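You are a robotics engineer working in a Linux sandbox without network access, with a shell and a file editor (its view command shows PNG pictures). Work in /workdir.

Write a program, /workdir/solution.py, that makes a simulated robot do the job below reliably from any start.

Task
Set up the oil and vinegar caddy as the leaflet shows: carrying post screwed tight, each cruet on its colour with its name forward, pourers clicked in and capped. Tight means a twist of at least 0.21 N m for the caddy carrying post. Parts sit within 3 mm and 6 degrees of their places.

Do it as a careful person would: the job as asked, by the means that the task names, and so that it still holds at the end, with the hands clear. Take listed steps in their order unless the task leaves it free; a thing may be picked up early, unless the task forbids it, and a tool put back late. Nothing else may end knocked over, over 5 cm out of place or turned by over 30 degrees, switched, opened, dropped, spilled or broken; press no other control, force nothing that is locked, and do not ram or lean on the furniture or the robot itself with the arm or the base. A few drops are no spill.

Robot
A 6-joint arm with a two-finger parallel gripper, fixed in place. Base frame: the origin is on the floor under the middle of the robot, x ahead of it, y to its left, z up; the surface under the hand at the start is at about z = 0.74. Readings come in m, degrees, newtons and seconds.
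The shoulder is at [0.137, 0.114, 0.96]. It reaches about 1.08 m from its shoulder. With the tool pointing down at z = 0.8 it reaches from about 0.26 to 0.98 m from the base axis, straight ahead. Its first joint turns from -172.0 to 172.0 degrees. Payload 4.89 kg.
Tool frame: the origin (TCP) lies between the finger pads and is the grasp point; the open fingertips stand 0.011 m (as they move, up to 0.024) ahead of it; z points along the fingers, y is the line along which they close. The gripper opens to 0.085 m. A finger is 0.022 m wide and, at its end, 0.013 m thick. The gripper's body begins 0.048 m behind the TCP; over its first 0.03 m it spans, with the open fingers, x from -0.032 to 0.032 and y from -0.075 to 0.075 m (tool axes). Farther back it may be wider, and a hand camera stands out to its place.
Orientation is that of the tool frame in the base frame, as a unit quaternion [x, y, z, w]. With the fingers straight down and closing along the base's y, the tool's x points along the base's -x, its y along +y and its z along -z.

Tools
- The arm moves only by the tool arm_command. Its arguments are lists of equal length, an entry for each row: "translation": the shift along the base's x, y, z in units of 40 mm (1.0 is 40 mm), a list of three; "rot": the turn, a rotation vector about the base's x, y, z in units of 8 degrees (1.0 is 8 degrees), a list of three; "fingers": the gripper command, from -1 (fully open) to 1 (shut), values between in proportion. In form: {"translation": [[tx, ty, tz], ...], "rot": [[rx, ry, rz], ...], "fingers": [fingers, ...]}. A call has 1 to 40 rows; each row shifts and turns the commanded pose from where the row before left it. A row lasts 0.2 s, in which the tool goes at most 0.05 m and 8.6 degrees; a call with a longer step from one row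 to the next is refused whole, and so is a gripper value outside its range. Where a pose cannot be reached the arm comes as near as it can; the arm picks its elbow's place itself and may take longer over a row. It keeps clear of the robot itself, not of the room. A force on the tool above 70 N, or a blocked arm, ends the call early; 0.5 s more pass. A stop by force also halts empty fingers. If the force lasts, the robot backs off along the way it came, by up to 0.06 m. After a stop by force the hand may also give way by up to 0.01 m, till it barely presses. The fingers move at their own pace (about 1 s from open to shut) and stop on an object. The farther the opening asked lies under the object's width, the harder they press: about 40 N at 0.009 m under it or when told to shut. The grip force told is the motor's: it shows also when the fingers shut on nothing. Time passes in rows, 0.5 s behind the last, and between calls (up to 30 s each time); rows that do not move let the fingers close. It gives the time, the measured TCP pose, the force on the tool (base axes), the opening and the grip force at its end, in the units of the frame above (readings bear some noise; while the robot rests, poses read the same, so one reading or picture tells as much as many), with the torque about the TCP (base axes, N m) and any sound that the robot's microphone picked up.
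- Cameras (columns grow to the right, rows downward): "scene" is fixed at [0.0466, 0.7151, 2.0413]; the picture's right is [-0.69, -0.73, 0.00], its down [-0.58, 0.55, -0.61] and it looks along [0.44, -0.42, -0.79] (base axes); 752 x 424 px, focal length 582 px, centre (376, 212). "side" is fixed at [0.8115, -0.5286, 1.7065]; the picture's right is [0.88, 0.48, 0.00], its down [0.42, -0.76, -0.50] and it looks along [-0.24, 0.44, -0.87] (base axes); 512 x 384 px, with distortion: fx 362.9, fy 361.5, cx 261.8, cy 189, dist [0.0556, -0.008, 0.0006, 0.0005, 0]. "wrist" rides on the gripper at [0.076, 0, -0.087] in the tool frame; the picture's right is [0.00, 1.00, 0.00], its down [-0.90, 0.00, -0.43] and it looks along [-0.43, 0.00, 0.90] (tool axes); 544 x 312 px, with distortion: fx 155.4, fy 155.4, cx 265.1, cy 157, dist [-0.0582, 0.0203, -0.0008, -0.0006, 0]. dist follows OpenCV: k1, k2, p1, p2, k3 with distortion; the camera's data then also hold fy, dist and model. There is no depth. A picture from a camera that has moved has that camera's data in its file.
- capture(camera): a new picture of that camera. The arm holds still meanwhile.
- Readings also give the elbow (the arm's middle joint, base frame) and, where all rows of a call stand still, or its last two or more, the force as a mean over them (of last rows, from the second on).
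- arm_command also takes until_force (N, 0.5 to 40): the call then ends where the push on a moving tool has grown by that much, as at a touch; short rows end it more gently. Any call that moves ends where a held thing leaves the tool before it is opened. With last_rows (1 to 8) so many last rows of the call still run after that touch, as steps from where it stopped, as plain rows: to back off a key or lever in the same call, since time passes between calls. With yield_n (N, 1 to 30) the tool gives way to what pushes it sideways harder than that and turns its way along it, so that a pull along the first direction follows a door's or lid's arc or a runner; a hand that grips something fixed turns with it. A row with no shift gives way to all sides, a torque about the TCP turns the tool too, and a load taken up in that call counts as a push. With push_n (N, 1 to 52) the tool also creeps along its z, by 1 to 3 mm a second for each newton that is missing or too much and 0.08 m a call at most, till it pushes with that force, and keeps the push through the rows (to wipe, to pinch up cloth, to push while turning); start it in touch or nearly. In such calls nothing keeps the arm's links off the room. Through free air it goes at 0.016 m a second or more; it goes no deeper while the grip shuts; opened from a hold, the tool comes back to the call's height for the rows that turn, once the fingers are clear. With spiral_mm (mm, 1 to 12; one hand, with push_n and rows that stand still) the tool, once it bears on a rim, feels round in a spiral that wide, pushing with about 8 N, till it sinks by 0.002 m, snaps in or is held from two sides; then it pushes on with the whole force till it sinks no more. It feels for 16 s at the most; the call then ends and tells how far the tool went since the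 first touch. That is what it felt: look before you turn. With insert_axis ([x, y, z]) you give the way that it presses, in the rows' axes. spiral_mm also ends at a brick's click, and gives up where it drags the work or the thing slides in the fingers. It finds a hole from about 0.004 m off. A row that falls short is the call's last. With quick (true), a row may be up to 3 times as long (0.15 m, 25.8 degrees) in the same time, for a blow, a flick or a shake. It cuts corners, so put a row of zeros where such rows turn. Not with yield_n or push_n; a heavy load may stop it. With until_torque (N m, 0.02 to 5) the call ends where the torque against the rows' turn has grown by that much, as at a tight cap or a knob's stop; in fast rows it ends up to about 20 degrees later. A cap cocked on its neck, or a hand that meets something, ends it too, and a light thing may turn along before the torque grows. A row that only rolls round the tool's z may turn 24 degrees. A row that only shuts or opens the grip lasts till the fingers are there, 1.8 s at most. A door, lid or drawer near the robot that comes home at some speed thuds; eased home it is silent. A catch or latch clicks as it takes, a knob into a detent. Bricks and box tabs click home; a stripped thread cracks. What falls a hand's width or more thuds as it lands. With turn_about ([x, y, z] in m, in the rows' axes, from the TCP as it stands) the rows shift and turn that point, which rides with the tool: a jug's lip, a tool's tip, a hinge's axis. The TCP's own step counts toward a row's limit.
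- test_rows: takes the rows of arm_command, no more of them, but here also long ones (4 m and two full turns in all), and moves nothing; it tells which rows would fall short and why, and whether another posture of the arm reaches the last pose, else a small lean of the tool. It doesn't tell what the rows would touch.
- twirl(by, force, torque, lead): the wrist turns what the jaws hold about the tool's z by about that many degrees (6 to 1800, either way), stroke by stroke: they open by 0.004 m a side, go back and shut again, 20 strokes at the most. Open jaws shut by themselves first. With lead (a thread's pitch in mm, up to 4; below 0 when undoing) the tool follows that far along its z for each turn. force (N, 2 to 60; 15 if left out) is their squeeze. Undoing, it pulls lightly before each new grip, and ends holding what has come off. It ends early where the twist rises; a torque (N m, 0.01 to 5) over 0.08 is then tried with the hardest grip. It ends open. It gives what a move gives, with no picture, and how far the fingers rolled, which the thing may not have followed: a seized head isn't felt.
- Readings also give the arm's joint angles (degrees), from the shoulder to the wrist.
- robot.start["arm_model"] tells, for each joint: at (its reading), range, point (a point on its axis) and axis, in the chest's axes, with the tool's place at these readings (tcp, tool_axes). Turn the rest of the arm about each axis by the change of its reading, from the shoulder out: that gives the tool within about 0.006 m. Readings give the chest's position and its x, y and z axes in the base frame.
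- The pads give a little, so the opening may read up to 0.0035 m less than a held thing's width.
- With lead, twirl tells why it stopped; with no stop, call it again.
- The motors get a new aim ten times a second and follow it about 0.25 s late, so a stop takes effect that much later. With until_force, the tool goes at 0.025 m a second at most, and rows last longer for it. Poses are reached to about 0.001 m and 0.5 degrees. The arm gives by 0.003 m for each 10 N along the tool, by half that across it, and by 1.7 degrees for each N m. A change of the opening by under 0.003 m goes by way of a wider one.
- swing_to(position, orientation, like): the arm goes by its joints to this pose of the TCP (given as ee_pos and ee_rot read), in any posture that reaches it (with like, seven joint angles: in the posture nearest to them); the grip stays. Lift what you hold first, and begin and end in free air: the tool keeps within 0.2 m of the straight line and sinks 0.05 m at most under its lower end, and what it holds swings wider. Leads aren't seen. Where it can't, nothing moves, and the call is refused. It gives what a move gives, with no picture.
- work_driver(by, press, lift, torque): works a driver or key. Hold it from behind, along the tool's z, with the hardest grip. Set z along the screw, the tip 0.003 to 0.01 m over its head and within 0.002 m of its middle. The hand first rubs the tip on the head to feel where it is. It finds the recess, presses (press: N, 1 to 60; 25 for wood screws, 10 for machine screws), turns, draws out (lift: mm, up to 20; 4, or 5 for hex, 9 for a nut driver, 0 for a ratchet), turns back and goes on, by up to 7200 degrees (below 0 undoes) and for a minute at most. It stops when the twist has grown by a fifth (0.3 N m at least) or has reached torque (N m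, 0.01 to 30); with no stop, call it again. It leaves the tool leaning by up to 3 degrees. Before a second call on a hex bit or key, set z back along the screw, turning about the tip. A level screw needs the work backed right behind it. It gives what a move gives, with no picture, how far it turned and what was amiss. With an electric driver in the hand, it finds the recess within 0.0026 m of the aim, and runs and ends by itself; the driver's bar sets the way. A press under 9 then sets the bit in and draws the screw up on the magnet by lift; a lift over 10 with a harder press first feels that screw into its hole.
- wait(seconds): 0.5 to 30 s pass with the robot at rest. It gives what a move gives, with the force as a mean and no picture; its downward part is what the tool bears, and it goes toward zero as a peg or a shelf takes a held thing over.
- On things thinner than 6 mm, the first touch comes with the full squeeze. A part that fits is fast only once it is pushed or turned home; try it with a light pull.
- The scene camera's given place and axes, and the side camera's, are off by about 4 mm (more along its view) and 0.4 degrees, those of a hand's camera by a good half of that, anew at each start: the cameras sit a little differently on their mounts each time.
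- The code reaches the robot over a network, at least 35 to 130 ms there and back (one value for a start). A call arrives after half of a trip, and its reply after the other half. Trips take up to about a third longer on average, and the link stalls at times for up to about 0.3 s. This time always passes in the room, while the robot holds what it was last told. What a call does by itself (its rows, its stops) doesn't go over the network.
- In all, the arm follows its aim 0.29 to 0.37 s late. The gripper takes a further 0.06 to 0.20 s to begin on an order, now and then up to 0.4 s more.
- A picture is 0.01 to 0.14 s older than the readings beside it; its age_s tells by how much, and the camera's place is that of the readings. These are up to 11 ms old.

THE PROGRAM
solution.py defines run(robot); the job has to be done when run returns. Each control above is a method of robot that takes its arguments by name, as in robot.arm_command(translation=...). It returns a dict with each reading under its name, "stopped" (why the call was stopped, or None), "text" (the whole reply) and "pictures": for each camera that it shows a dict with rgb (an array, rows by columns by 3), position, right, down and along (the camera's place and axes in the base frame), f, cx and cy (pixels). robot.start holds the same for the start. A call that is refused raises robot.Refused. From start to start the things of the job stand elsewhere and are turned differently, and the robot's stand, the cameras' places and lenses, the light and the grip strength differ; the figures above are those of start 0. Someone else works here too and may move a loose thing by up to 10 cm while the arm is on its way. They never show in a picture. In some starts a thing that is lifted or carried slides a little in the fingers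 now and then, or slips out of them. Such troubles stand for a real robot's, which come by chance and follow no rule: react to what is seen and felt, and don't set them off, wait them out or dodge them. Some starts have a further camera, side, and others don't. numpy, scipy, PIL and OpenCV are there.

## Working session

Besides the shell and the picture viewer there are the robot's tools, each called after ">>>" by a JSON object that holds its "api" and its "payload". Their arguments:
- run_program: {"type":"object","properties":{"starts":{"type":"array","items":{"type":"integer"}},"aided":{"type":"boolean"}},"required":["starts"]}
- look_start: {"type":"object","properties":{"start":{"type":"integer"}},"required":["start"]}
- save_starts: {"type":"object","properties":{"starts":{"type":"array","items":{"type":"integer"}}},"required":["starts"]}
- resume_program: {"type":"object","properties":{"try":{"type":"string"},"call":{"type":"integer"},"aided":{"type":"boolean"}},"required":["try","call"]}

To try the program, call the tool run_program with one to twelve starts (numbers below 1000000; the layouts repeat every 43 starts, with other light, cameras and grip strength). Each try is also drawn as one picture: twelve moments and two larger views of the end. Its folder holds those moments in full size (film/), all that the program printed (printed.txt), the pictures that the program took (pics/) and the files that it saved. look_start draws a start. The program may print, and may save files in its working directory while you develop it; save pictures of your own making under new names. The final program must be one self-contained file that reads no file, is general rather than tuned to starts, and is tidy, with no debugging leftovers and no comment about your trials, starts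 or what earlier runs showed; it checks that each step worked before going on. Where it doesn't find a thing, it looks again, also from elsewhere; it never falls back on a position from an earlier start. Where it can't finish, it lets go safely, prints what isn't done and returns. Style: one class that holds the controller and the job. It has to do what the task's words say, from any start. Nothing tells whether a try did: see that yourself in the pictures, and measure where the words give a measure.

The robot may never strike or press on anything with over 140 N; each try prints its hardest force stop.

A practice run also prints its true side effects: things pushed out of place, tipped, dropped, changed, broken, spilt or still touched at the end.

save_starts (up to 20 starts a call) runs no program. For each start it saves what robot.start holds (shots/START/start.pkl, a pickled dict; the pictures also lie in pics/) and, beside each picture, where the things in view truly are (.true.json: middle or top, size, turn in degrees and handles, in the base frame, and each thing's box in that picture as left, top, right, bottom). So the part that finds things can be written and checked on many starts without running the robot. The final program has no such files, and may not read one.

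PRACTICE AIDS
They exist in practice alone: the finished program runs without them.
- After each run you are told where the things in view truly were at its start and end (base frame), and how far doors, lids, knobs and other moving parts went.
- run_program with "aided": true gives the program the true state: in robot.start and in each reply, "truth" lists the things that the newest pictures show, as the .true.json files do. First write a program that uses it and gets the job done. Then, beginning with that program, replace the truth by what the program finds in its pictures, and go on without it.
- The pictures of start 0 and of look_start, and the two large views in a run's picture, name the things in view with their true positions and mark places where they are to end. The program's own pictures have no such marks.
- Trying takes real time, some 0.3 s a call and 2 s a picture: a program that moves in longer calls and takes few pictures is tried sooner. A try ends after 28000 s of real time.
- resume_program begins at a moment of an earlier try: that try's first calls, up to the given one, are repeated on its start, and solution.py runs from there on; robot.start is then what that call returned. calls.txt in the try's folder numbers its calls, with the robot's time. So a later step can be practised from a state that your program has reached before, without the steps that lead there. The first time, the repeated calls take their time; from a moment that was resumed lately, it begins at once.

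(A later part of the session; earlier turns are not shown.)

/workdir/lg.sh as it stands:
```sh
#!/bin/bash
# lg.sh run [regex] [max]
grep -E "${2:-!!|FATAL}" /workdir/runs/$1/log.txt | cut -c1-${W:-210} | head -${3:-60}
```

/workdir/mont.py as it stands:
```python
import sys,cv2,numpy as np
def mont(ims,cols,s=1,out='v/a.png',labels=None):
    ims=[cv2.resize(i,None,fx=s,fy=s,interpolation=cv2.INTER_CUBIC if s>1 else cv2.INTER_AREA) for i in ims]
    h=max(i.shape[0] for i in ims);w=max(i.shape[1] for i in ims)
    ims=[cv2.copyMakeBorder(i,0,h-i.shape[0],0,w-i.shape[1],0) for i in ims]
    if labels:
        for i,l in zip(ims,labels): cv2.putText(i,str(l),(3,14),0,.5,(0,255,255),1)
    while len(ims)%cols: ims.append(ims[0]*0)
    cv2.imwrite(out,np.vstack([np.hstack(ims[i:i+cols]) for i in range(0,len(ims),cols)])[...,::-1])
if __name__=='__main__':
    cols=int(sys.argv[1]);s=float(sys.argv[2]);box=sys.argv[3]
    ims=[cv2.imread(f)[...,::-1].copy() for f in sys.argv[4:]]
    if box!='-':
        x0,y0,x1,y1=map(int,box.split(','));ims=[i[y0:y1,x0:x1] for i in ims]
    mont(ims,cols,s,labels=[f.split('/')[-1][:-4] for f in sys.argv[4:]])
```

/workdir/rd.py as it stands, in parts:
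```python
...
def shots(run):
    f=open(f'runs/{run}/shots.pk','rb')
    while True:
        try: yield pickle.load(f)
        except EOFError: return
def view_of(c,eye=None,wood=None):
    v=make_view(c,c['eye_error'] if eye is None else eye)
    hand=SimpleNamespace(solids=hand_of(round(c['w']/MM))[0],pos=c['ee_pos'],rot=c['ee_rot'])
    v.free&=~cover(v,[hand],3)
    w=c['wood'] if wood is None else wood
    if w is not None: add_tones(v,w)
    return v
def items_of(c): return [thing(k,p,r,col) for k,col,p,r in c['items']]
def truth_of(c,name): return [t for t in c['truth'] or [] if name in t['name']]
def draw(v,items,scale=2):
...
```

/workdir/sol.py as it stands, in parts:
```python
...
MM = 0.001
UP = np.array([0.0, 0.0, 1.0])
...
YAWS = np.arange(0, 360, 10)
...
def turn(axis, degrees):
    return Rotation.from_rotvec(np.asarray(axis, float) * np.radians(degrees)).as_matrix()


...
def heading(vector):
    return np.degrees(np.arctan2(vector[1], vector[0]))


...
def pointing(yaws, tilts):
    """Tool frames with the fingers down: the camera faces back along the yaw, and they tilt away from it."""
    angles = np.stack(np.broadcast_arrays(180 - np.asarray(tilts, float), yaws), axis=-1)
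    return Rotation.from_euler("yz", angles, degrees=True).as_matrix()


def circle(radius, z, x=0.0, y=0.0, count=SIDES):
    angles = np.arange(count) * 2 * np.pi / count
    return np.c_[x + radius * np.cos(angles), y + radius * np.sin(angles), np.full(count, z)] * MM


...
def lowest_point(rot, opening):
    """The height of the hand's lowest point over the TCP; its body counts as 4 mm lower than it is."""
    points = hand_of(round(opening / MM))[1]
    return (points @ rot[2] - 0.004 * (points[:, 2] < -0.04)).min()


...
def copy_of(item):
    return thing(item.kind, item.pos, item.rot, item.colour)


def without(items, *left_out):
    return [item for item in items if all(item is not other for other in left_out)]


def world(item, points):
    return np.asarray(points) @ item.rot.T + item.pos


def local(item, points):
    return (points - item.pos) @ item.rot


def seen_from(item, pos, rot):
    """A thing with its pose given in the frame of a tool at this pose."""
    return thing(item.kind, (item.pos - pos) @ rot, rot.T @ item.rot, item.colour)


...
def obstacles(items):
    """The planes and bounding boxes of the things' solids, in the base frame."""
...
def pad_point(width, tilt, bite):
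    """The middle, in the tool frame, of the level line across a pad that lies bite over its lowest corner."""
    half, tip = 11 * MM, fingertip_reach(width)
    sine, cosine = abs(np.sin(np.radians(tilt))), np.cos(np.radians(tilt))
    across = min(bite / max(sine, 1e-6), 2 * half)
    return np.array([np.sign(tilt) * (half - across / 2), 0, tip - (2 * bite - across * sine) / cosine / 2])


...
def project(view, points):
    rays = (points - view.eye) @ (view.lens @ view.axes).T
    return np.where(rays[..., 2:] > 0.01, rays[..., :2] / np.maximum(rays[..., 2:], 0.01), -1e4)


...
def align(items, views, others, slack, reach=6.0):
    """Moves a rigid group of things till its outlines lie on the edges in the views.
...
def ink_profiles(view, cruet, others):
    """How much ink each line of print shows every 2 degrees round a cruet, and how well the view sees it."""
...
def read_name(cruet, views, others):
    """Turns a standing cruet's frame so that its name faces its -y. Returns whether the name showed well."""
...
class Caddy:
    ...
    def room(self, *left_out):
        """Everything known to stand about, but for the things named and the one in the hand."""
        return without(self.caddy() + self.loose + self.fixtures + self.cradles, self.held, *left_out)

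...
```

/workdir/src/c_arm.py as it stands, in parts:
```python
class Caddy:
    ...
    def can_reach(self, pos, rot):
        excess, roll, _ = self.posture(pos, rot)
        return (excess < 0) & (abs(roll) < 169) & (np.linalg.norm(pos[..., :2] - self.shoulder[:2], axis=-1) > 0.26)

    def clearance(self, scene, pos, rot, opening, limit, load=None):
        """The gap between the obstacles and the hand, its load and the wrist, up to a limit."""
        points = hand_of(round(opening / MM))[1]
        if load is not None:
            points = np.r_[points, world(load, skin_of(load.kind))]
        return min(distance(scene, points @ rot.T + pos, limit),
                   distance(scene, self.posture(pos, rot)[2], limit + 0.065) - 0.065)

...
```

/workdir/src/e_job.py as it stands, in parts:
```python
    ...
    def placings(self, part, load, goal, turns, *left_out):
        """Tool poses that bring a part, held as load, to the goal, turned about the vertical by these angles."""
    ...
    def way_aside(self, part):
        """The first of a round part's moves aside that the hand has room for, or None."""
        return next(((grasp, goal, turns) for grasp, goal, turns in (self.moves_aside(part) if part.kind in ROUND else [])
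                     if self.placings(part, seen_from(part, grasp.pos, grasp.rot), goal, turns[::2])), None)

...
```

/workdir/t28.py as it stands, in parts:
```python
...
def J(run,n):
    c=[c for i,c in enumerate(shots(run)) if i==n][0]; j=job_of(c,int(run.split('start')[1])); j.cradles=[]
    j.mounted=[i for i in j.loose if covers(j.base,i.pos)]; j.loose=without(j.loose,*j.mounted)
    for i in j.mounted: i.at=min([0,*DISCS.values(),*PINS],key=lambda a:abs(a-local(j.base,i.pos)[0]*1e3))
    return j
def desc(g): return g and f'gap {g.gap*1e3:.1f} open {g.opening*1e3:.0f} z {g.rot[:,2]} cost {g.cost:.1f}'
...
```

>>> {"api": "run_program", "payload": {"starts": [29,5,9,22,7,31], "aided": true}}

```text
start 29: the program ran to its end; ended at 1643 s after 659 calls; force stops 0; side effects: none; picture: runs/021_start29/film.png
truly, at the start (base frame, m): cruet caddy base middle [0.604, 0.034, 0.776], turned -83.0 degrees; black caddy pillar middle [0.502, -0.005, 0.76], turned -30.0 degrees; black caddy pillar middle [0.579, -0.256, 0.76], turned 12.0 degrees; caddy guard rail middle [0.747, -0.008, 0.757], turned -93.0 degrees; green cruet middle [0.818, 0.282, 0.801], turned 117.0 degrees; white dust cap middle [0.827, -0.453, 0.754], turned 168.0 degrees; yellow cruet middle [0.767, 0.464, 0.801], turned -118.0 degrees; white dust cap middle [0.624, -0.24, 0.754], turned 52.0 degrees; blue cruet middle [0.635, 0.274, 0.801], turned 171.0 degrees; white dust cap middle [0.563, -0.191, 0.754], turned -74.0 degrees; red cruet middle [0.541, 0.337, 0.801], turned -83.0 degrees; white dust cap middle [0.595, -0.331, 0.754], turned 142.0 degrees; caddy carrying post middle [0.653, 0.091, 0.753], turned -177.0 degrees; steel pourer middle [0.613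, -0.281, 0.752], turned 81.0 degrees; steel pourer middle [0.79, -0.509, 0.764], turned -87.0 degrees; steel pourer middle [0.523, -0.446, 0.764], turned -65.0 degrees
truly, at the end (base frame, m): cruet caddy base middle [0.604, 0.035, 0.776], turned -83.0 degrees; black caddy pillar middle [0.582, 0.202, 0.782], turned -23.0 degrees; black caddy pillar middle [0.624, -0.131, 0.782], turned 20.0 degrees; caddy guard rail middle [0.603, 0.036, 0.798], turned -83.0 degrees; green cruet middle [0.588, 0.161, 0.823], turned -82.0 degrees; white dust cap middle [0.588, 0.161, 0.91], turned 173.0 degrees; yellow cruet middle [0.595, 0.096, 0.823], turned -85.0 degrees; white dust cap middle [0.61, -0.023, 0.91], turned 47.0 degrees; blue cruet middle [0.61, -0.023, 0.823], turned -82.0 degrees; white dust cap middle [0.62, -0.091, 0.91], turned -116.0 degrees; red cruet middle [0.62, -0.092, 0.823], turned -82.0 degrees; white dust cap middle [0.595, 0.096, 0.91], turned 130.0 degrees; caddy carrying post middle [0.604, 0.035, 0.866], turned -48.0 degrees; steel pourer middle [0.62, -0.092, 0.894], turned 44.0 degrees; steel pourer middle [0.61, -0.023, 0.894], turned -29.0 degrees; steel pourer middle [0.595, 0.096, 0.894], turned -98.0 degrees
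The caddy is set up.

start 5: the program ran to its end; ended at 2608 s after 1083 calls; force stops 0; side effects: none; picture: runs/021_start5/film.png
truly, at the start (base frame, m): cruet caddy base middle [0.654, 0.224, 0.776], turned -98.0 degrees; black caddy pillar middle [0.635, -0.055, 0.76], turned -142.0 degrees; black caddy pillar middle [0.588, -0.053, 0.76], turned 121.0 degrees; caddy guard rail middle [0.803, 0.182, 0.757], turned -95.0 degrees; green cruet middle [0.651, 0.561, 0.801], turned 92.0 degrees; white dust cap middle [0.812, -0.11, 0.754], turned -26.0 degrees; yellow cruet middle [0.626, 0.624, 0.801], turned 88.0 degrees; white dust cap middle [0.69, 0.006, 0.754], turned 23.0 degrees; blue cruet middle [0.785, 0.466, 0.801], turned 5.0 degrees; white dust cap middle [1.051, -0.04, 0.754], turned -169.0 degrees; red cruet middle [0.631, 0.462, 0.801], turned 44.0 degrees; white dust cap middle [0.556, -0.223, 0.754], turned -114.0 degrees; caddy carrying post middle [0.746, 0.144, 0.763], turned -157.0 degrees; steel pourer middle [0.833, -0.175, 0.764], turned 58.0 degrees; steel pourer middle [0.553, 0.064, 0.764], turned 165.0 degrees; steel pourer middle [0.608, -0.35, 0.764], turned -1.0 degrees
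truly, at the end (base frame, m): cruet caddy base middle [0.654, 0.223, 0.776], turned -98.0 degrees; black caddy pillar middle [0.63, 0.057, 0.782], turned -157.0 degrees; black caddy pillar middle [0.679, 0.39, 0.782], turned 133.0 degrees; caddy guard rail middle [0.655, 0.224, 0.798], turned -98.0 degrees; green cruet middle [0.674, 0.348, 0.823], turned -98.0 degrees; white dust cap middle [0.646, 0.164, 0.91], turned -22.0 degrees; yellow cruet middle [0.662, 0.282, 0.823], turned -99.0 degrees; white dust cap middle [0.673, 0.348, 0.91], turned 52.0 degrees; blue cruet middle [0.646, 0.164, 0.823], turned -99.0 degrees; white dust cap middle [1.051, -0.04, 0.754], turned -169.0 degrees; red cruet middle [0.638, 0.098, 0.823], turned -98.0 degrees; white dust cap middle [0.662, 0.282, 0.91], turned -102.0 degrees; caddy carrying post middle [0.654, 0.223, 0.866], turned -61.0 degrees; steel pourer middle [0.662, 0.282, 0.894], turned 88.0 degrees; steel pourer middle [0.646, 0.164, 0.894], turned -163.0 degrees; steel pourer middle [0.638, 0.098, 0.894], turned -29.0 degrees
the right pillar: the pillar slipped out of the fingers.
the right pillar: the hand met something on its way to the pillar.
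the right pillar: there is no room to put the pillar down.
the red cap: there is no room for the hand at the cap.
the red cap: there is no room for the hand at the cap.
the red cap: there is no room for the hand at the cap.
the red cap: there is no room for the hand at the cap.
the red cap: there is no room for the hand at the cap.
the red cap: there is no room for the hand at the cap.
Stopped, as the red cap didn't work in 6 tries. Not done or not checked: the red cap, the green cap, the yellow cap, the blue cap.

start 9: the program ran to its end; ended at 2036 s after 840 calls; force stops 0; side effects: none; picture: runs/021_start9/film.png
truly, at the start (base frame, m): cruet caddy base middle [0.77, 0.077, 0.776], turned -93.0 degrees; black caddy pillar middle [0.692, -0.156, 0.76], turned 151.0 degrees; black caddy pillar middle [0.654, -0.054, 0.76], turned -79.0 degrees; caddy guard rail middle [0.886, 0.09, 0.757], turned -90.0 degrees; green cruet middle [0.986, 0.366, 0.801], turned 111.0 degrees; white dust cap middle [0.706, -0.209, 0.754], turned -68.0 degrees; yellow cruet middle [0.772, 0.388, 0.801], turned -24.0 degrees; white dust cap middle [0.709, -0.332, 0.754], turned 17.0 degrees; blue cruet middle [0.649, 0.123, 0.801], turned -18.0 degrees; white dust cap middle [0.944, 0.011, 0.754], turned -77.0 degrees; red cruet middle [0.667, 0.304, 0.801], turned 157.0 degrees; white dust cap middle [0.914, -0.393, 0.754], turned 83.0 degrees; caddy carrying post middle [0.82, 0.14, 0.772], turned 92.0 degrees; steel pourer middle [0.93, -0.215, 0.764], turned 36.0 degrees; steel pourer middle [0.776, -0.43, 0.764], turned 119.0 degrees; steel pourer middle [0.927, -0.271, 0.764], turned -120.0 degrees
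truly, at the end (base frame, m): cruet caddy base middle [0.769, 0.078, 0.776], turned -93.0 degrees; black caddy pillar middle [0.76, -0.09, 0.782], turned 142.0 degrees; black caddy pillar middle [0.779, 0.245, 0.782], turned -72.0 degrees; caddy guard rail middle [0.769, 0.077, 0.798], turned -93.0 degrees; green cruet middle [0.778, 0.205, 0.823], turned -93.0 degrees; white dust cap middle [0.764, 0.019, 0.91], turned -73.0 degrees; yellow cruet middle [0.772, 0.139, 0.823], turned -93.0 degrees; white dust cap middle [0.778, 0.205, 0.91], turned 26.0 degrees; blue cruet middle [0.764, 0.018, 0.823], turned -92.0 degrees; white dust cap middle [0.772, 0.139, 0.91], turned -102.0 degrees; red cruet middle [0.762, -0.049, 0.823], turned -92.0 degrees; white dust cap middle [0.762, -0.048, 0.91], turned 69.0 degrees; caddy carrying post middle [0.769, 0.078, 0.866], turned -179.0 degrees; steel pourer middle [0.778, 0.205, 0.894], turned 15.0 degrees; steel pourer middle [0.764, 0.018, 0.894], turned 76.0 degrees; steel pourer middle [0.772, 0.139, 0.894], turned -83.0 degrees
the post: no post is to be seen.
the green cap: the cap isn't where it was.
The caddy is set up.

start 22: the program ran to its end; ended at 1557 s after 647 calls; force stops 0; side effects: none; picture: runs/021_start22/film.png
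truly, at the start (base frame, m): cruet caddy base middle [0.714, 0.065, 0.776], turned -91.0 degrees; black caddy pillar middle [0.617, -0.387, 0.76], turned 142.0 degrees; black caddy pillar middle [0.602, -0.039, 0.76], turned -37.0 degrees; caddy guard rail middle [0.818, 0.029, 0.757], turned -93.0 degrees; green cruet middle [0.699, 0.348, 0.801], turned 19.0 degrees; white dust cap middle [0.99, -0.357, 0.754], turned -101.0 degrees; yellow cruet middle [0.61, 0.316, 0.801], turned 46.0 degrees; white dust cap middle [0.69, -0.282, 0.754], turned -22.0 degrees; blue cruet middle [0.82, 0.374, 0.801], turned -73.0 degrees; white dust cap middle [0.87, -0.381, 0.754], turned 113.0 degrees; red cruet middle [0.608, 0.16, 0.801], turned -93.0 degrees; white dust cap middle [0.717, -0.479, 0.754], turned 112.0 degrees; caddy carrying post middle [0.91, -0.244, 0.804], turned -28.0 degrees; steel pourer middle [0.613, 0.011, 0.764], turned 26.0 degrees; steel pourer middle [0.94, -0.388, 0.764], turned -92.0 degrees; steel pourer middle [0.916, -0.159, 0.764], turned -105.0 degrees
truly, at the end (base frame, m): cruet caddy base middle [0.714, 0.065, 0.776], turned -91.0 degrees; black caddy pillar middle [0.717, 0.233, 0.782], turned 150.0 degrees; black caddy pillar middle [0.71, -0.103, 0.782], turned -79.0 degrees; caddy guard rail middle [0.713, 0.064, 0.798], turned -91.0 degrees; green cruet middle [0.717, 0.19, 0.823], turned -90.0 degrees; white dust cap middle [0.709, -0.063, 0.91], turned 67.0 degrees; yellow cruet middle [0.713, 0.124, 0.823], turned -93.0 degrees; white dust cap middle [0.717, 0.19, 0.91], turned 23.0 degrees; blue cruet middle [0.712, 0.005, 0.823], turned -92.0 degrees; white dust cap middle [0.712, 0.005, 0.91], turned 101.0 degrees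; red cruet middle [0.709, -0.063, 0.823], turned -90.0 degrees; white dust cap middle [0.713, 0.124, 0.91], turned 107.0 degrees; caddy carrying post middle [0.714, 0.065, 0.866], turned -60.0 degrees; steel pourer middle [0.712, 0.005, 0.894], turned -16.0 degrees; steel pourer middle [0.709, -0.063, 0.894], turned 87.0 degrees; steel pourer middle [0.713, 0.124, 0.894], turned -66.0 degrees
the yellow cap: the cap isn't where it was.
The caddy is set up.

start 7: the program ran to its end; ended at 1690 s after 694 calls; force stops 0; side effects: none; picture: runs/021_start7/film.png
truly, at the start (base frame, m): cruet caddy base middle [0.539, 0.106, 0.776], turned -92.0 degrees; black caddy pillar middle [0.87, -0.215, 0.76], turned 45.0 degrees; black caddy pillar middle [0.756, -0.25, 0.76], turned 130.0 degrees; caddy guard rail middle [0.683, 0.09, 0.757], turned -91.0 degrees; green cruet middle [0.59, 0.356, 0.801], turned -162.0 degrees; white dust cap middle [0.482, -0.184, 0.754], turned -107.0 degrees; yellow cruet middle [0.544, 0.523, 0.801], turned -52.0 degrees; white dust cap middle [0.461, 0.033, 0.754], turned -45.0 degrees; blue cruet middle [0.697, 0.403, 0.801], turned -148.0 degrees; white dust cap middle [0.534, -0.37, 0.754], turned -124.0 degrees; red cruet middle [0.499, 0.349, 0.801], turned 33.0 degrees; white dust cap middle [0.799, -0.184, 0.754], turned 82.0 degrees; caddy carrying post middle [0.66, -0.076, 0.768], turned 156.0 degrees; steel pourer middle [0.512, -0.321, 0.764], turned 101.0 degrees; steel pourer middle [0.753, -0.17, 0.764], turned -148.0 degrees; steel pourer middle [0.763, -0.051, 0.764], turned 167.0 degrees
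truly, at the end (base frame, m): cruet caddy base middle [0.539, 0.107, 0.776], turned -92.0 degrees; black caddy pillar middle [0.544, 0.275, 0.782], turned 32.0 degrees; black caddy pillar middle [0.533, -0.061, 0.782], turned 108.0 degrees; caddy guard rail middle [0.538, 0.106, 0.798], turned -92.0 degrees; green cruet middle [0.544, 0.234, 0.823], turned -93.0 degrees; white dust cap middle [0.54, 0.167, 0.91], turned -98.0 degrees; yellow cruet middle [0.54, 0.167, 0.823], turned -92.0 degrees; white dust cap middle [0.532, -0.019, 0.91], turned -43.0 degrees; blue cruet middle [0.536, 0.047, 0.823], turned -92.0 degrees; white dust cap middle [0.535, 0.048, 0.91], turned -138.0 degrees; red cruet middle [0.532, -0.02, 0.823], turned -93.0 degrees; white dust cap middle [0.544, 0.234, 0.91], turned 110.0 degrees; caddy carrying post middle [0.539, 0.107, 0.866], turned -86.0 degrees; steel pourer middle [0.536, 0.047, 0.894], turned 98.0 degrees; steel pourer middle [0.54, 0.167, 0.894], turned -110.0 degrees; steel pourer middle [0.544, 0.234, 0.894], turned 175.0 degrees
the post: no post is to be seen.
The caddy is set up.

start 31: the program ran to its end; ended at 1546 s after 613 calls; force stops 0; side effects: none; picture: runs/021_start31/film.png
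truly, at the start (base frame, m): cruet caddy base middle [0.707, 0.181, 0.776], turned 87.0 degrees; black caddy pillar middle [0.876, -0.133, 0.76], turned -100.0 degrees; black caddy pillar middle [0.713, -0.087, 0.76], turned -46.0 degrees; caddy guard rail middle [0.836, 0.09, 0.757], turned -90.0 degrees; green cruet middle [0.862, 0.362, 0.801], turned 47.0 degrees; white dust cap middle [0.973, -0.395, 0.754], turned 105.0 degrees; yellow cruet middle [0.659, 0.55, 0.801], turned 170.0 degrees; white dust cap middle [0.653, -0.221, 0.754], turned -116.0 degrees; blue cruet middle [0.785, 0.486, 0.801], turned 64.0 degrees; white dust cap middle [0.861, -0.266, 0.754], turned 173.0 degrees; red cruet middle [0.699, 0.426, 0.801], turned -45.0 degrees; white dust cap middle [1.049, -0.189, 0.754], turned 141.0 degrees; caddy carrying post middle [0.799, -0.116, 0.804], turned -60.0 degrees; steel pourer middle [0.903, -0.061, 0.764], turned 82.0 degrees; steel pourer middle [0.61, -0.261, 0.764], turned 16.0 degrees; steel pourer middle [0.688, -0.4, 0.764], turned 95.0 degrees
truly, at the end (base frame, m): cruet caddy base middle [0.707, 0.181, 0.776], turned 87.0 degrees; black caddy pillar middle [0.716, 0.348, 0.782], turned -82.0 degrees; black caddy pillar middle [0.699, 0.013, 0.782], turned -59.0 degrees; caddy guard rail middle [0.708, 0.18, 0.798], turned 87.0 degrees; green cruet middle [0.701, 0.053, 0.823], turned 89.0 degrees; white dust cap middle [0.714, 0.307, 0.91], turned 117.0 degrees; yellow cruet middle [0.704, 0.121, 0.823], turned 85.0 degrees; white dust cap middle [0.701, 0.053, 0.91], turned -119.0 degrees; blue cruet middle [0.711, 0.241, 0.823], turned 87.0 degrees; white dust cap middle [0.704, 0.121, 0.91], turned 169.0 degrees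; red cruet middle [0.713, 0.307, 0.823], turned 86.0 degrees; white dust cap middle [0.71, 0.24, 0.91], turned 117.0 degrees; caddy carrying post middle [0.707, 0.181, 0.866], turned -91.0 degrees; steel pourer middle [0.701, 0.053, 0.894], turned 99.0 degrees; steel pourer middle [0.713, 0.307, 0.894], turned 20.0 degrees; steel pourer middle [0.704, 0.121, 0.894], turned 172.0 degrees
The caddy is set up.
```

```bash
cd /workdir; for s in 29 9 22 7 31; do echo "== $s"; W=200 ./lg.sh 021_start$s '!!|FATAL|END|roll_clear|stand_aside|turn_in|spiral|end cpu|holds_on' 30; done; echo "== 5";  W=200 ./lg.sh 021_start5 '.' 500 | awk -F'[][|]' '($2>=100 && $2<=330)' | grep -v "'until_force': 4} .* w [0-9.]* $" | head -50
```

```text
== 29
[159|55] stand_aside post False
[165|55] roll_clear post@[669.9  93.6 753.1] t88 L0.71 S0.65 err[16.9  2.6  0.1] t87
[186|59] stand_aside post True
[207|63] stand_aside post True
[369|97] turn_in_place (np.float64(-1.0), True, np.float64(1.6))
[658|176] END green [0.3 0.4] 0.8 yellow [-1.3 -0.8] -2.2 blue [-1.4 -0.8] 0.8 red [1.3 0.4] 0.8
[658|176] end cpu 159.91437143
== 9
[147|48] !! mount RuntimeError('no post is to be seen')  fetch
[214|73] stand_aside post True
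[235|77] stand_aside post True
[293|89] stand_aside cruet True
[349|100] turn_in_place (np.float64(-2.7), True, np.float64(0.5))
[405|113] turn_in_place (np.float64(-127.6), False, np.float64(0.9))
[423|116] turn_in_place (np.float64(-125.6), False, np.float64(0.0))
[443|119] turn_in_place (np.float64(-106.3), False, np.float64(0.0))
[636|168] !! pick RuntimeError("the cap isn't where it was")  pick
[810|218] turn_in_place (np.float64(1.7), True, np.float64(2.4))
[839|232] END green [-0.5  1.5] 0.2 yellow [-1.3 -0.7] 0.2 blue [-0.  -1.9] 1.2 red [-0.  -0.1] 1.2
[839|232] end cpu 195.293909835
== 22
[468|126] !! pick RuntimeError("the cap isn't where it was")  pick
[625|174] turn_in_place (np.float64(0.3), True, np.float64(2.3))
[646|184] END green [2.  0.6] 1.2 yellow [ 1. -2.] -1.8 blue [ 0.  -0.5] -0.8 red [ 1.1 -2.1] 1.2
[646|184] end cpu 140.144157658
== 7
[141|46]      .  {'push_n': 10, 'insert_axis': [0, 0, -1], 'spiral_mm': 4} [539.4 108.2 818.1] F [-0.2, -0.3, 0.3] w 0.0581 went: [0.0002, 0.0012, 0.0] | sank
[142|46]      .  {'push_n': 10, 'insert_axis': [0, 0, -1], 'spiral_mm': 4} [538.1 106.3 810.5] F [-1.1, -0.5, 0.1] w 0.0581 went: [-0.0014, -0.0017, -0.0078] | sank
[150|48] !! mount RuntimeError('no post is to be seen')  fetch
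[202|72] stand_aside post False
[208|72] roll_clear post@[764.8 129.4 752.8] t88 L0.43 S0.62 err[-17.2  -1.6  -0.2] t87
[230|76] stand_aside post True
[251|80] stand_aside post True
[368|103] turn_in_place (np.float64(2.6), True, np.float64(0.6))
[693|190] END green [-0.1  1.1] -1.1 yellow [-0.  -0.7] -0.1 blue [ 0.1 -0.8] -0.1 red [ 0.2 -2.6] -1.1
[693|190] end cpu 184.141703029
== 31
[304|82] turn_in_place (np.float64(-4.5), True, np.float64(1.0))
[359|93] turn_in_place (np.float64(-1.2), True, np.float64(2.5))
[612|163] END green [-0.9 -0.2] 1.9 yellow [0.2 0.2] -2.1 blue [ 0.4 -0.7] -0.1 red [-0.6  0.7] -1.1
[612|163] end cpu 119.797608839
== 5
    cap@[1053.6  -40.9  754.4] t0 L0.89 S0.87 err[ 2.6 -0.9  0.4] t0
[101|38]    held pillar@[725.8 322.7 909.8] t0 L0.00 S0.00 err[ 0.8 -0.3 -0.2] t0
[105|38]      .  {'until_force': 4} [679.9 389.7 797.5] F [-0.5, -1.2, 1.0] w 0.0176 stopped in row 24: touch
[106|38]      .  {'push_n': 10, 'insert_axis': [0, 0, -1]} [679.9 389.7 797.5] F [-2.3, -0.7, 10.3] w 0.0176 
[109|38] set_in ('pillar', None, -168) click False fast True base@[655.3 223.  775.9] t0 L0.00 S0.00 err[ 1.3 -1.  -0.1] t0 dyaw -0.3
[113|40] check_seat off [ 0.1 -0.3  0.6] pillar@[679.4 388.8 782.5] t0 L0.31 S0.96 err[ 1.4 -1.2  0.5] t0
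[113|40] mount ('pillar', None, -168) t 248.6 cpu 45
[117|42] inspect pillar@[636.3 -56.5 759.9] t0 L0.65 S0.96 err[ 1.3 -1.5 -0.1] t0
[124|43] pick pillar gap 12 tilt 0 w 18.2 F 30.9 inhand [-0.2  0.  35.9]
[127|43]      .  {} [660.2  15.4 924.5] F [0.2, 1.1, -0.8] w 0.0 heard: thud | stopped in row 10: the held thing left the tool
[127|43] !! set_in RuntimeError('the pillar slipped out of the fingers')  send
[173|64] survey 15 loose, fixtures ['wall', 'leaflet', 'holder'] cpu 90
    cap@[1053.4  -40.7  754.4] t0 L0.87 S0.89 err[ 2.4 -0.7  0.4] t0
[179|67] inspect pillar@[660.5 -94.8 749.4] t91 L0.33 S0.94 err[ 1.5 -0.8  0.4] t90
[179|67] stand_aside pillar False
[182|67]      .  {'until_force': 2} [660.  -89.8 781.5] F [-0.3, 0.0, 1.0] w 0.0 stopped in row 23: touch
[183|67]      .  {'push_n': 3} [ 637.9 -104.6  781.8] F [-1.4, 0.0, 5.2] w 0.0 
[185|67] roll_clear pillar@[ 649.8 -102.1  749.4] t91 L0.33 S0.94 err[-9.2 -8.1  0.4] t90
[185|67] make_room 
[191|70] inspect pillar@[ 647.6 -103.2  748.9] t91 L0.38 S0.96 err[ 0.6 -1.2 -0.1] t90
[196|71]      .  {'until_force': 6} [ 650.  -105.   780.7] F [-1.0, -0.7, 2.1] w 0.0268 stopped in row 12: touch
[196|71] !! pick RuntimeError('the hand met something on its way to the pillar')  pick
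[242|92] survey 15 loose, fixtures ['wall', 'leaflet', 'holder'] cpu 145
    cap@[1053.8  -40.9  754.4] t0 L0.90 S0.95 err[ 2.8 -0.9  0.4] t0
[248|95] inspect pillar@[ 648.1 -103.1  749.3] t84 L0.46 S0.86 err[ 1.1 -1.1  0.3] t90
[255|96] pick pillar gap 4 tilt 0 w 17.7 F 30.4 inhand [21.5  0.  18.6]
[260|96]      .  {'until_force': 2} [593.5 -55.7 766.6] F [-0.5, 0.7, -0.2] w 0.0177 stopped in row 25: touch
[263|96] put_down pillar [615.5 -57.5 748.5]
[263|96] stand_aside pillar True
[269|99] inspect pillar@[598.  -57.4 748.7] t89 L0.60 S0.94 err[ 0.  -1.4 -0.3] t90
[276|100] pick pillar gap 12 tilt 38 w 17.5 F 30.3 inhand [11.7  0.  33. ]
[278|100] !! put_down RuntimeError('there is no room to put the pillar down')  put_down
[283|100]      .  {'until_force': 2} [588.8 -55.5 767.9] F [-0.2, -0.1, -0.1] w 0.0175 stopped in row 25: touch
[286|100] put_down pillar [618.  -59.1 748.9]
[329|121] survey 15 loose, fixtures ['wall', 'leaflet', 'holder'] cpu 183
    cap@[1053.6  -40.8  754.4] t0 L0.91 S0.91 err[ 2.6 -0.8  0.4] t0
    cap@[1053.5  -40.7  754.4] t0 L0.91 S0.95 err[ 2.5 -0.7  0.4] t0
    cap@[1053.3  -41.1  754.4] t0 L0.89 S0.99 err[ 2.3 -1.1  0.4] t0
    cap@[1053.6  -41.   754.4] t0 L0.93 S0.92 err[ 2.6 -1.   0.4] t0
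    cap@[1053.5  -41.1  754.4] t0 L0.88 S0.91 err[ 2.5 -1.1  0.4] t0
```

```bash
cd /workdir && W=200 ./lg.sh 021_start5 'cap@|make_room|stand_aside' 500 | tail -14 | head -5;  W=200 ./lg.sh 021_start31 'cap@\[10|pick cap|put_down' 500;  W=200 ./lg.sh 021_start9 '.' 500 | awk -F'[][|]' '($2>=375 && $2<=450)' | grep -v "  \. "; python3 - <<'E'
from t28 import *
from mont import mont
S=list(shots('021_start5'))
ims=[draw(view_of(S[i]),items_of(S[i]),1.3) for i in (67,70,len(S)-1,len(S)-2)]
S=list(shots('021_start9'))
ims+=[draw(view_of(S[i]),items_of(S[i]),1.3) for i in (110,111)]
mont(ims,2)
E
```

```text
    cap@[1053.5  -40.7  754.4] t0 L0.91 S0.95 err[ 2.5 -0.7  0.4] t0
[874|256] inspect cap@[1052.   -40.9  754.4] t0 L0.87 S0.98 err[ 1.  -0.9  0.4] t0
[874|256] stand_aside cap False
    cap@[1053.3  -41.1  754.4] t0 L0.89 S0.99 err[ 2.3 -1.1  0.4] t0
[925|279] inspect cap@[1051.9  -40.6  754.4] t0 L0.87 S1.00 err[ 0.9 -0.6  0.4] t0
[486|126] pick cap gap 12 tilt 0 w 16.2 F 39.4 inhand [-0.5  0.  31.9]
[512|132] pick cap gap 12 tilt 0 w 16.1 F 39.1 inhand [-0.3  0.  32. ]
[531|137] inspect cap@[1049.9 -189.2  754.1] t0 L0.86 S0.98 err[ 0.9 -0.2  0.1] t0
[538|138] pick cap gap 12 tilt 32 w 15.6 F 38.8 inhand [ 7.8  0.  31.4]
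[564|144] pick cap gap 12 tilt 22 w 15.7 F 39.2 inhand [ 5.3  0.  32.6]
[377|106] reseat [-0.1  0.9  0.6]
[380|106] set_in ('cruet', 'yellow', -60) click False fast True base@[768.8  79.  776.2] t0 L0.00 S0.00 err[-1.2  1.   0.2] t0 dyaw -0.2
[384|108] check_seat off [0.8 0.3 0.3] cruet-yellow@[772.9 139.5 823.5] t0 L0.78 S0.92 err[-0.1  1.5  0.5] t0 dyaw 0.1
[399|113] pick cruet gap 12 tilt 0 w 24.8 F 21.3 inhand [ -0.1   0.  127.6]
[402|113] reseat [0.4 0.4 0.2]
[405|113] turn_in_place (np.float64(-127.6), False, np.float64(0.9))
[416|116] pick cruet gap 12 tilt 0 w 24.1 F 20.6 inhand [ -1.8   0.  126.6]
[420|116] reseat [ 0.7 -0.3  0.3]
[423|116] turn_in_place (np.float64(-125.6), False, np.float64(0.0))
[434|119] pick cruet gap 12 tilt 0 w 24.2 F 21.0 inhand [ -0.1   0.  126.7]
[440|119] reseat [-0.3 -0.2  0.5]
[443|119] turn_in_place (np.float64(-106.3), False, np.float64(0.0))
[447|121] true_up (np.float64(-1.5), True, np.float64(0.0)) cruet-yellow@[772.1 139.2 823.2] t0 L0.79 S0.58 err[-0.9  1.2  0.2] t0 dyaw 1.3
[447|121] mount ('cruet', 'yellow', -60) t 1119.8 cpu 115
```

View /workdir/v/a.png

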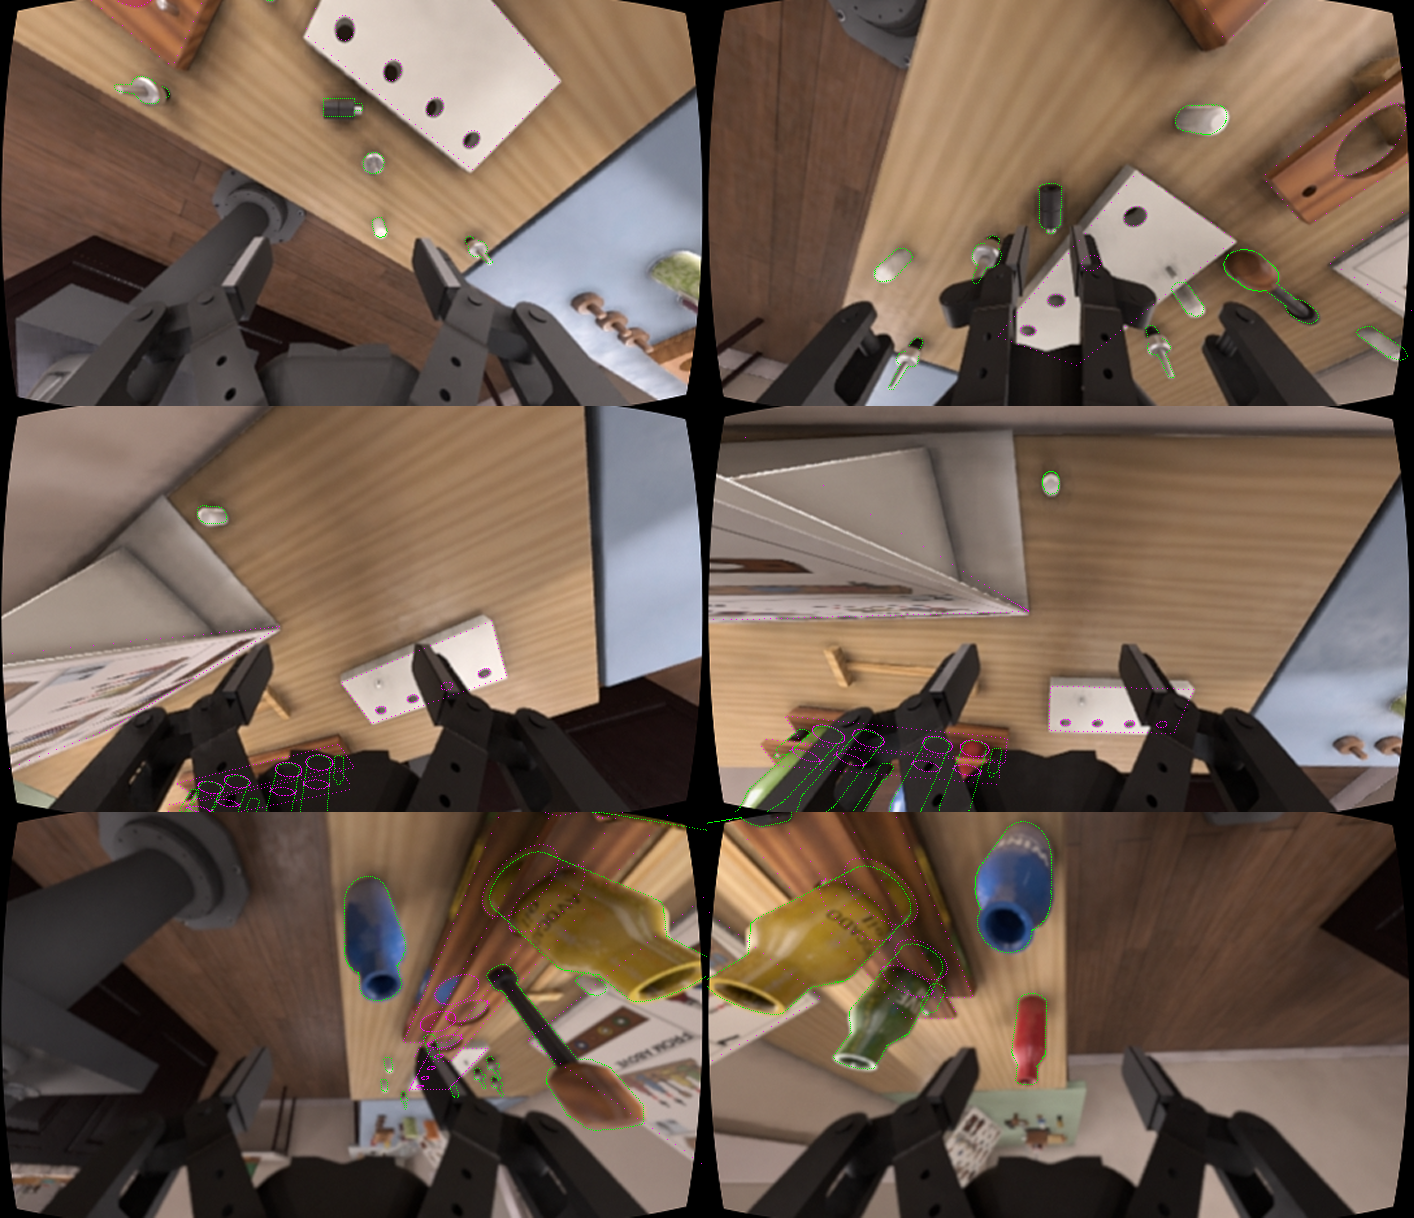

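```bash
cd /workdir && cat > t41.py <<'E'
from t28 import *
S=list(shots('021_start5')); n=len(S)-1
j=J('021_start5',n); p=[i for i in j.loose if i.kind=='cap'][0]
lf=[i for i in j.fixtures if i.kind=='leaflet'][0]; print('cap in leaflet frame',local(lf,p.pos)*1e3,heading(lf.rot[:,0]),lf.pos)
wall=[i for i in j.fixtures if i.kind=='wall'][0]; print(local(wall,p.pos)*1e3)
scene=obstacles(j.room(p))
for tilt in (12,22,32,42,52,62):
    row=[]
    for yaw in range(-20,100,10):
        rot=pointing(yaw,tilt); pos=p.pos+.016*UP-rot@pad_point(.0165,tilt,.01)
        best=[]
        for rot,t in((pointing(yaw,tilt),tilt),(pointing(yaw+180,-tilt),-tilt)):
            pos=p.pos+.016*UP-rot@pad_point(.0165,t,.01)
            best.append(j.clearance(scene,pos,rot,.0255,.02)*1e3 if j.can_reach(pos,rot) else -99)
        row.append('%4.0f/%-4.0f'%tuple(best))
    print(tilt,*row)
from mont import mont
def dr(c):
    v=view_of(c); im=cv2.resize(v.rgb,None,fx=1.3,fy=1.3)
    for y in (0,50,100,150,200,250):
        for x in (210,180,150,120):
            u=project(v,world(lf,np.array([[x,y,0]])*MM))[0]; cv2.circle(im,tuple(np.int32((u+.5)*1.3)),2,(255,0,0),-1)
    return im
idx=[i for i,c in enumerate(S) if abs(local(lf,np.array(c['position']))[0]-.3)<.13 and local(lf,np.array(c['position']))[1]>-.05]
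print(idx); mont([dr(S[i]) for i in idx[:2]+idx[-4:]],2)
E
python3 t41.py
```

```text
cap in leaflet frame [245.03 145.12   0.  ] -87.71231320610539 [0.9  0.2  0.74]
[230.22 -39.56   0.  ]
12  -99/-99   -99/-99   -99/-99   -99/-99   -99/-99   -99/-99   -99/-99   -99/-99   -99/-99   -99/-99   -99/-99   -99/-99 
22  -56/-99   -50/-99   -43/-99   -39/-39   -35/-35   -99/-99   -99/-99   -99/-99   -99/-99   -99/-99   -99/-99   -99/-99 
32  -58/-99   -51/-99   -43/-99   -38/-38   -32/-32   -24/-24   -15/-15   -99/-99   -99/-99   -99/-99   -99/-99   -99/-99 
42  -59/-99   -52/-99   -43/-99   -37/-37   -29/-29   -20/-20    -9/-9     -2/-2    -99/-99   -99/-99   -99/-99   -99/-99 
52  -61/-99   -52/-99   -44/-99   -36/-36   -27/-27   -16/-16    -4/-4      4/4     -99/-99   -99/-99   -99/-99   -99/-99 
62  -61/-99   -52/-99   -43/-99   -36/-36   -37/-37   -19/-19    -9/-9      5/5     -99/-99   -99/-99   -99/-99   -99/-99 
[137, 139, 231, 232, 254, 255, 277, 278, 300, 301, 323, 324, 346, 347]
```

View /workdir/v/a.png

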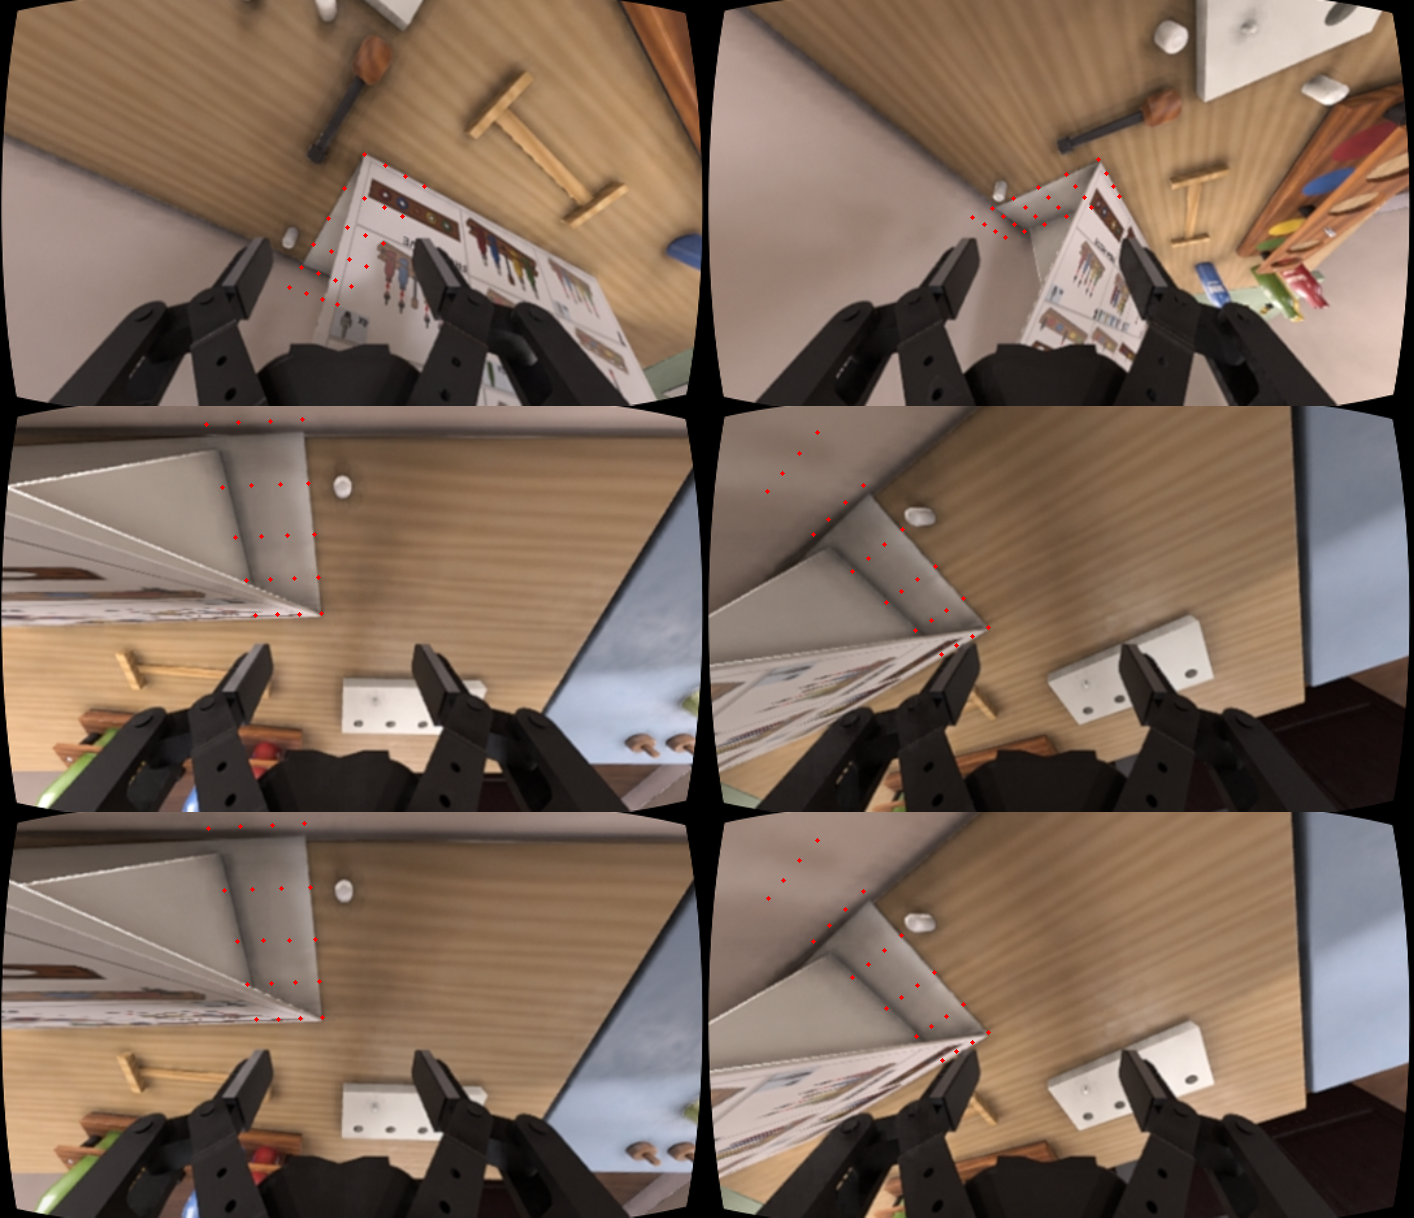

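```bash
cd /workdir && cat > t42.py <<'E'
from t28 import *
from mont import mont
j=J('021_start5',99); S=list(shots('021_start5')); c=S[99]
p=min([i for i in j.loose if i.kind=='pillar'],key=lambda i:i.rot[2,2]); print(p.pos,p.rot[:,2])
g,goal,turns=j.way_aside(p); print(desc(g),goal.pos)
load=seen_from(p,g.pos,g.rot); print(load.pos*1e3,load.rot[:,2])
for dz in (0,-.001,.001):
    l=copy_of(load); l.pos[2]+=dz
    rot=goal.rot@l.rot.T; pos=goal.pos-rot@l.pos
    print(dz,len(j.placings(p,l,goal,YAWS)),(lowest_point(rot,.0315)+pos[2]-j.floor)*1e3,rot[:,2])
S=list(shots('021_start9'))
for i in range(106,120): print(i,S[i]['who'][-3:],(np.array(S[i]['position'])-[.773,.138,.762])*1e3)
mont([view_of(S[i]).rgb for i in (108,109,110,111)],2,1.3)
E
python3 t42.py
```

```text
[ 0.62 -0.06  0.75] [-1.    0.09  0.01]
gap 12.0 open 34 z [ 0.61 -0.06 -0.79] cost -2.6 [ 0.63 -0.27  0.74]
[-11.22   0.    33.93] [ 0.78 -0.   -0.63]
0 25 6.883745974934685 [ 0.78 -0.   -0.63]
-0.001 25 6.256622407024626 [ 0.78 -0.   -0.63]
0.001 24 7.510869542844856 [ 0.78 -0.   -0.63]
106 ['look_round', 'look', 'snap'] [ -1.    2.  253.9]
107 ['look_round', 'look', 'snap'] [-137.    -0.1  226.5]
108 ['look_at_name', 'look', 'snap'] [-143.3   77.5  190.5]
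109 ['look_at_name', 'look', 'snap'] [-150.9  -58.2  190.5]
110 ['look_at_name', 'look', 'snap'] [-143.2   72.   191.9]
111 ['look_at_name', 'look', 'snap'] [-147.2  -61.8  191.4]
112 ['turn_in_place', 'pick', 'snap'] [-37.  -63.9 253.4]
113 ['look_at_name', 'look', 'snap'] [-142.9   76.4  189.4]
114 ['look_at_name', 'look', 'snap'] [-150.6  -56.6  191.4]
115 ['turn_in_place', 'pick', 'snap'] [-39.6 -65.4 254. ]
116 ['look_at_name', 'look', 'snap'] [-142.5   75.9  191. ]
117 ['look_at_name', 'look', 'snap'] [-150.9  -56.7  188.7]
118 ['turn_in_place', 'pick', 'snap'] [-40.4 -63.1 253.4]
119 ['look_at_name', 'look', 'snap'] [-144.9   77.5  191.8]
```

View /workdir/v/a.png

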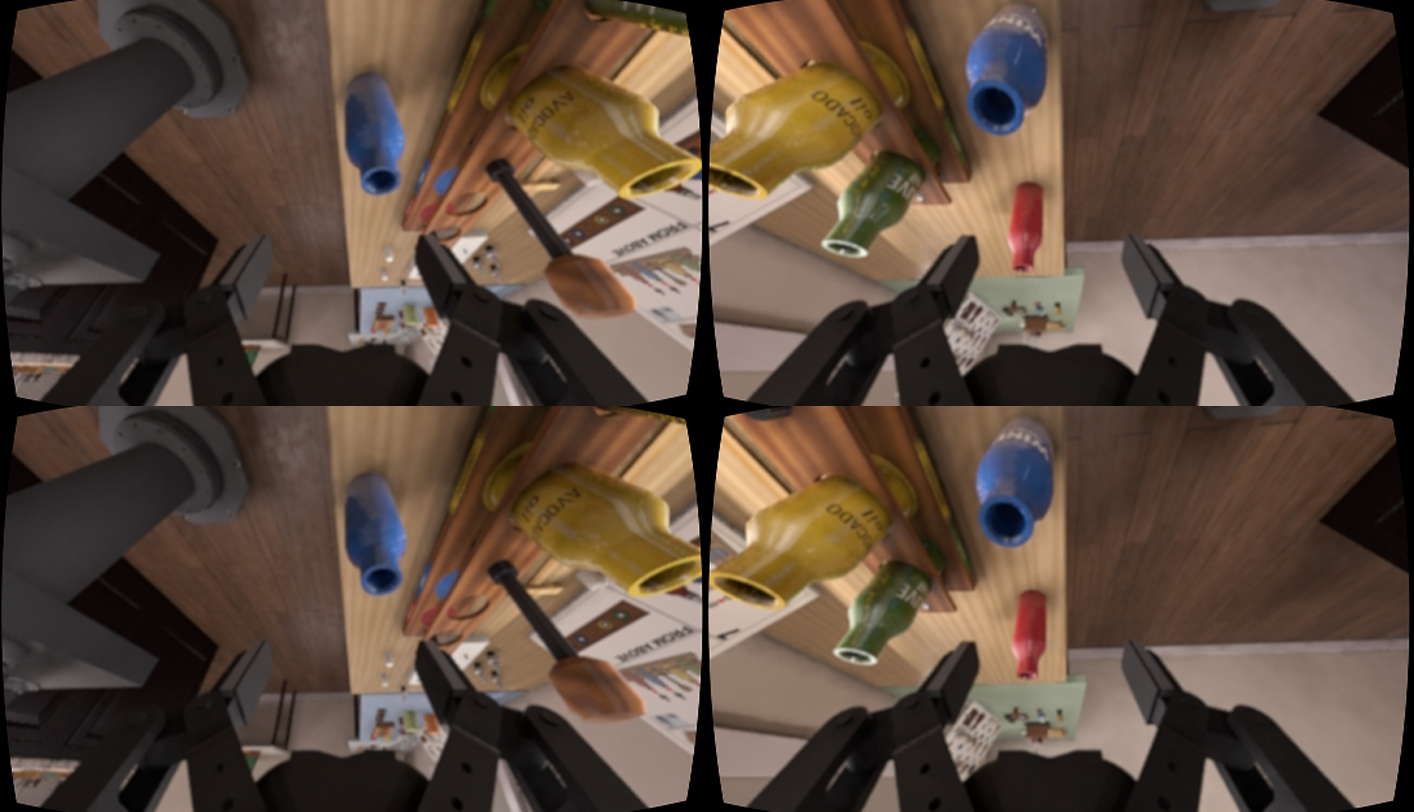

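```bash
cd /workdir && cat > t43.py <<'E'
from rd import *
S=list(shots('021_start9'))
im=np.full((1000,1440,3),255,np.uint8)
for k,i in enumerate((108,110,113,116)):
    cs=S[i:i+2]; views=[view_of(c) for c in cs]; t=truth_of(cs[0],'yellow')[0]
    its=items_of(cs[0]); cr=[x for x in its if x.colour=='yellow'][0]; others=without(its,cr)
    cr.rot=turn(UP,-93); align([cr],views,others,[.004,.004,0,0,0,0],5)
    for v,col in zip(views,((255,0,0),(0,0,255))):
        ink,w=ink_profiles(v,cr,others)
        cv2.polylines(im,[np.int32(np.c_[np.arange(180)*8,k*250+200-ink[0]*(w>0)*190])],0,col,2)
        cv2.polylines(im,[np.int32(np.c_[np.arange(180)*8,k*250+200-w*190])],0,col,1)
    print(t['yaw'],read_name(cr,views,others),heading(cr.rot[:,0]))
cv2.imwrite('v/a.png',im[:,700:])
E
python3 t43.py
```

```text
-93.0 False -91.64681372567259
-93.0 False 35.00000000000001
140.0 False 33.0
10.0 False 13.094449280722547
```

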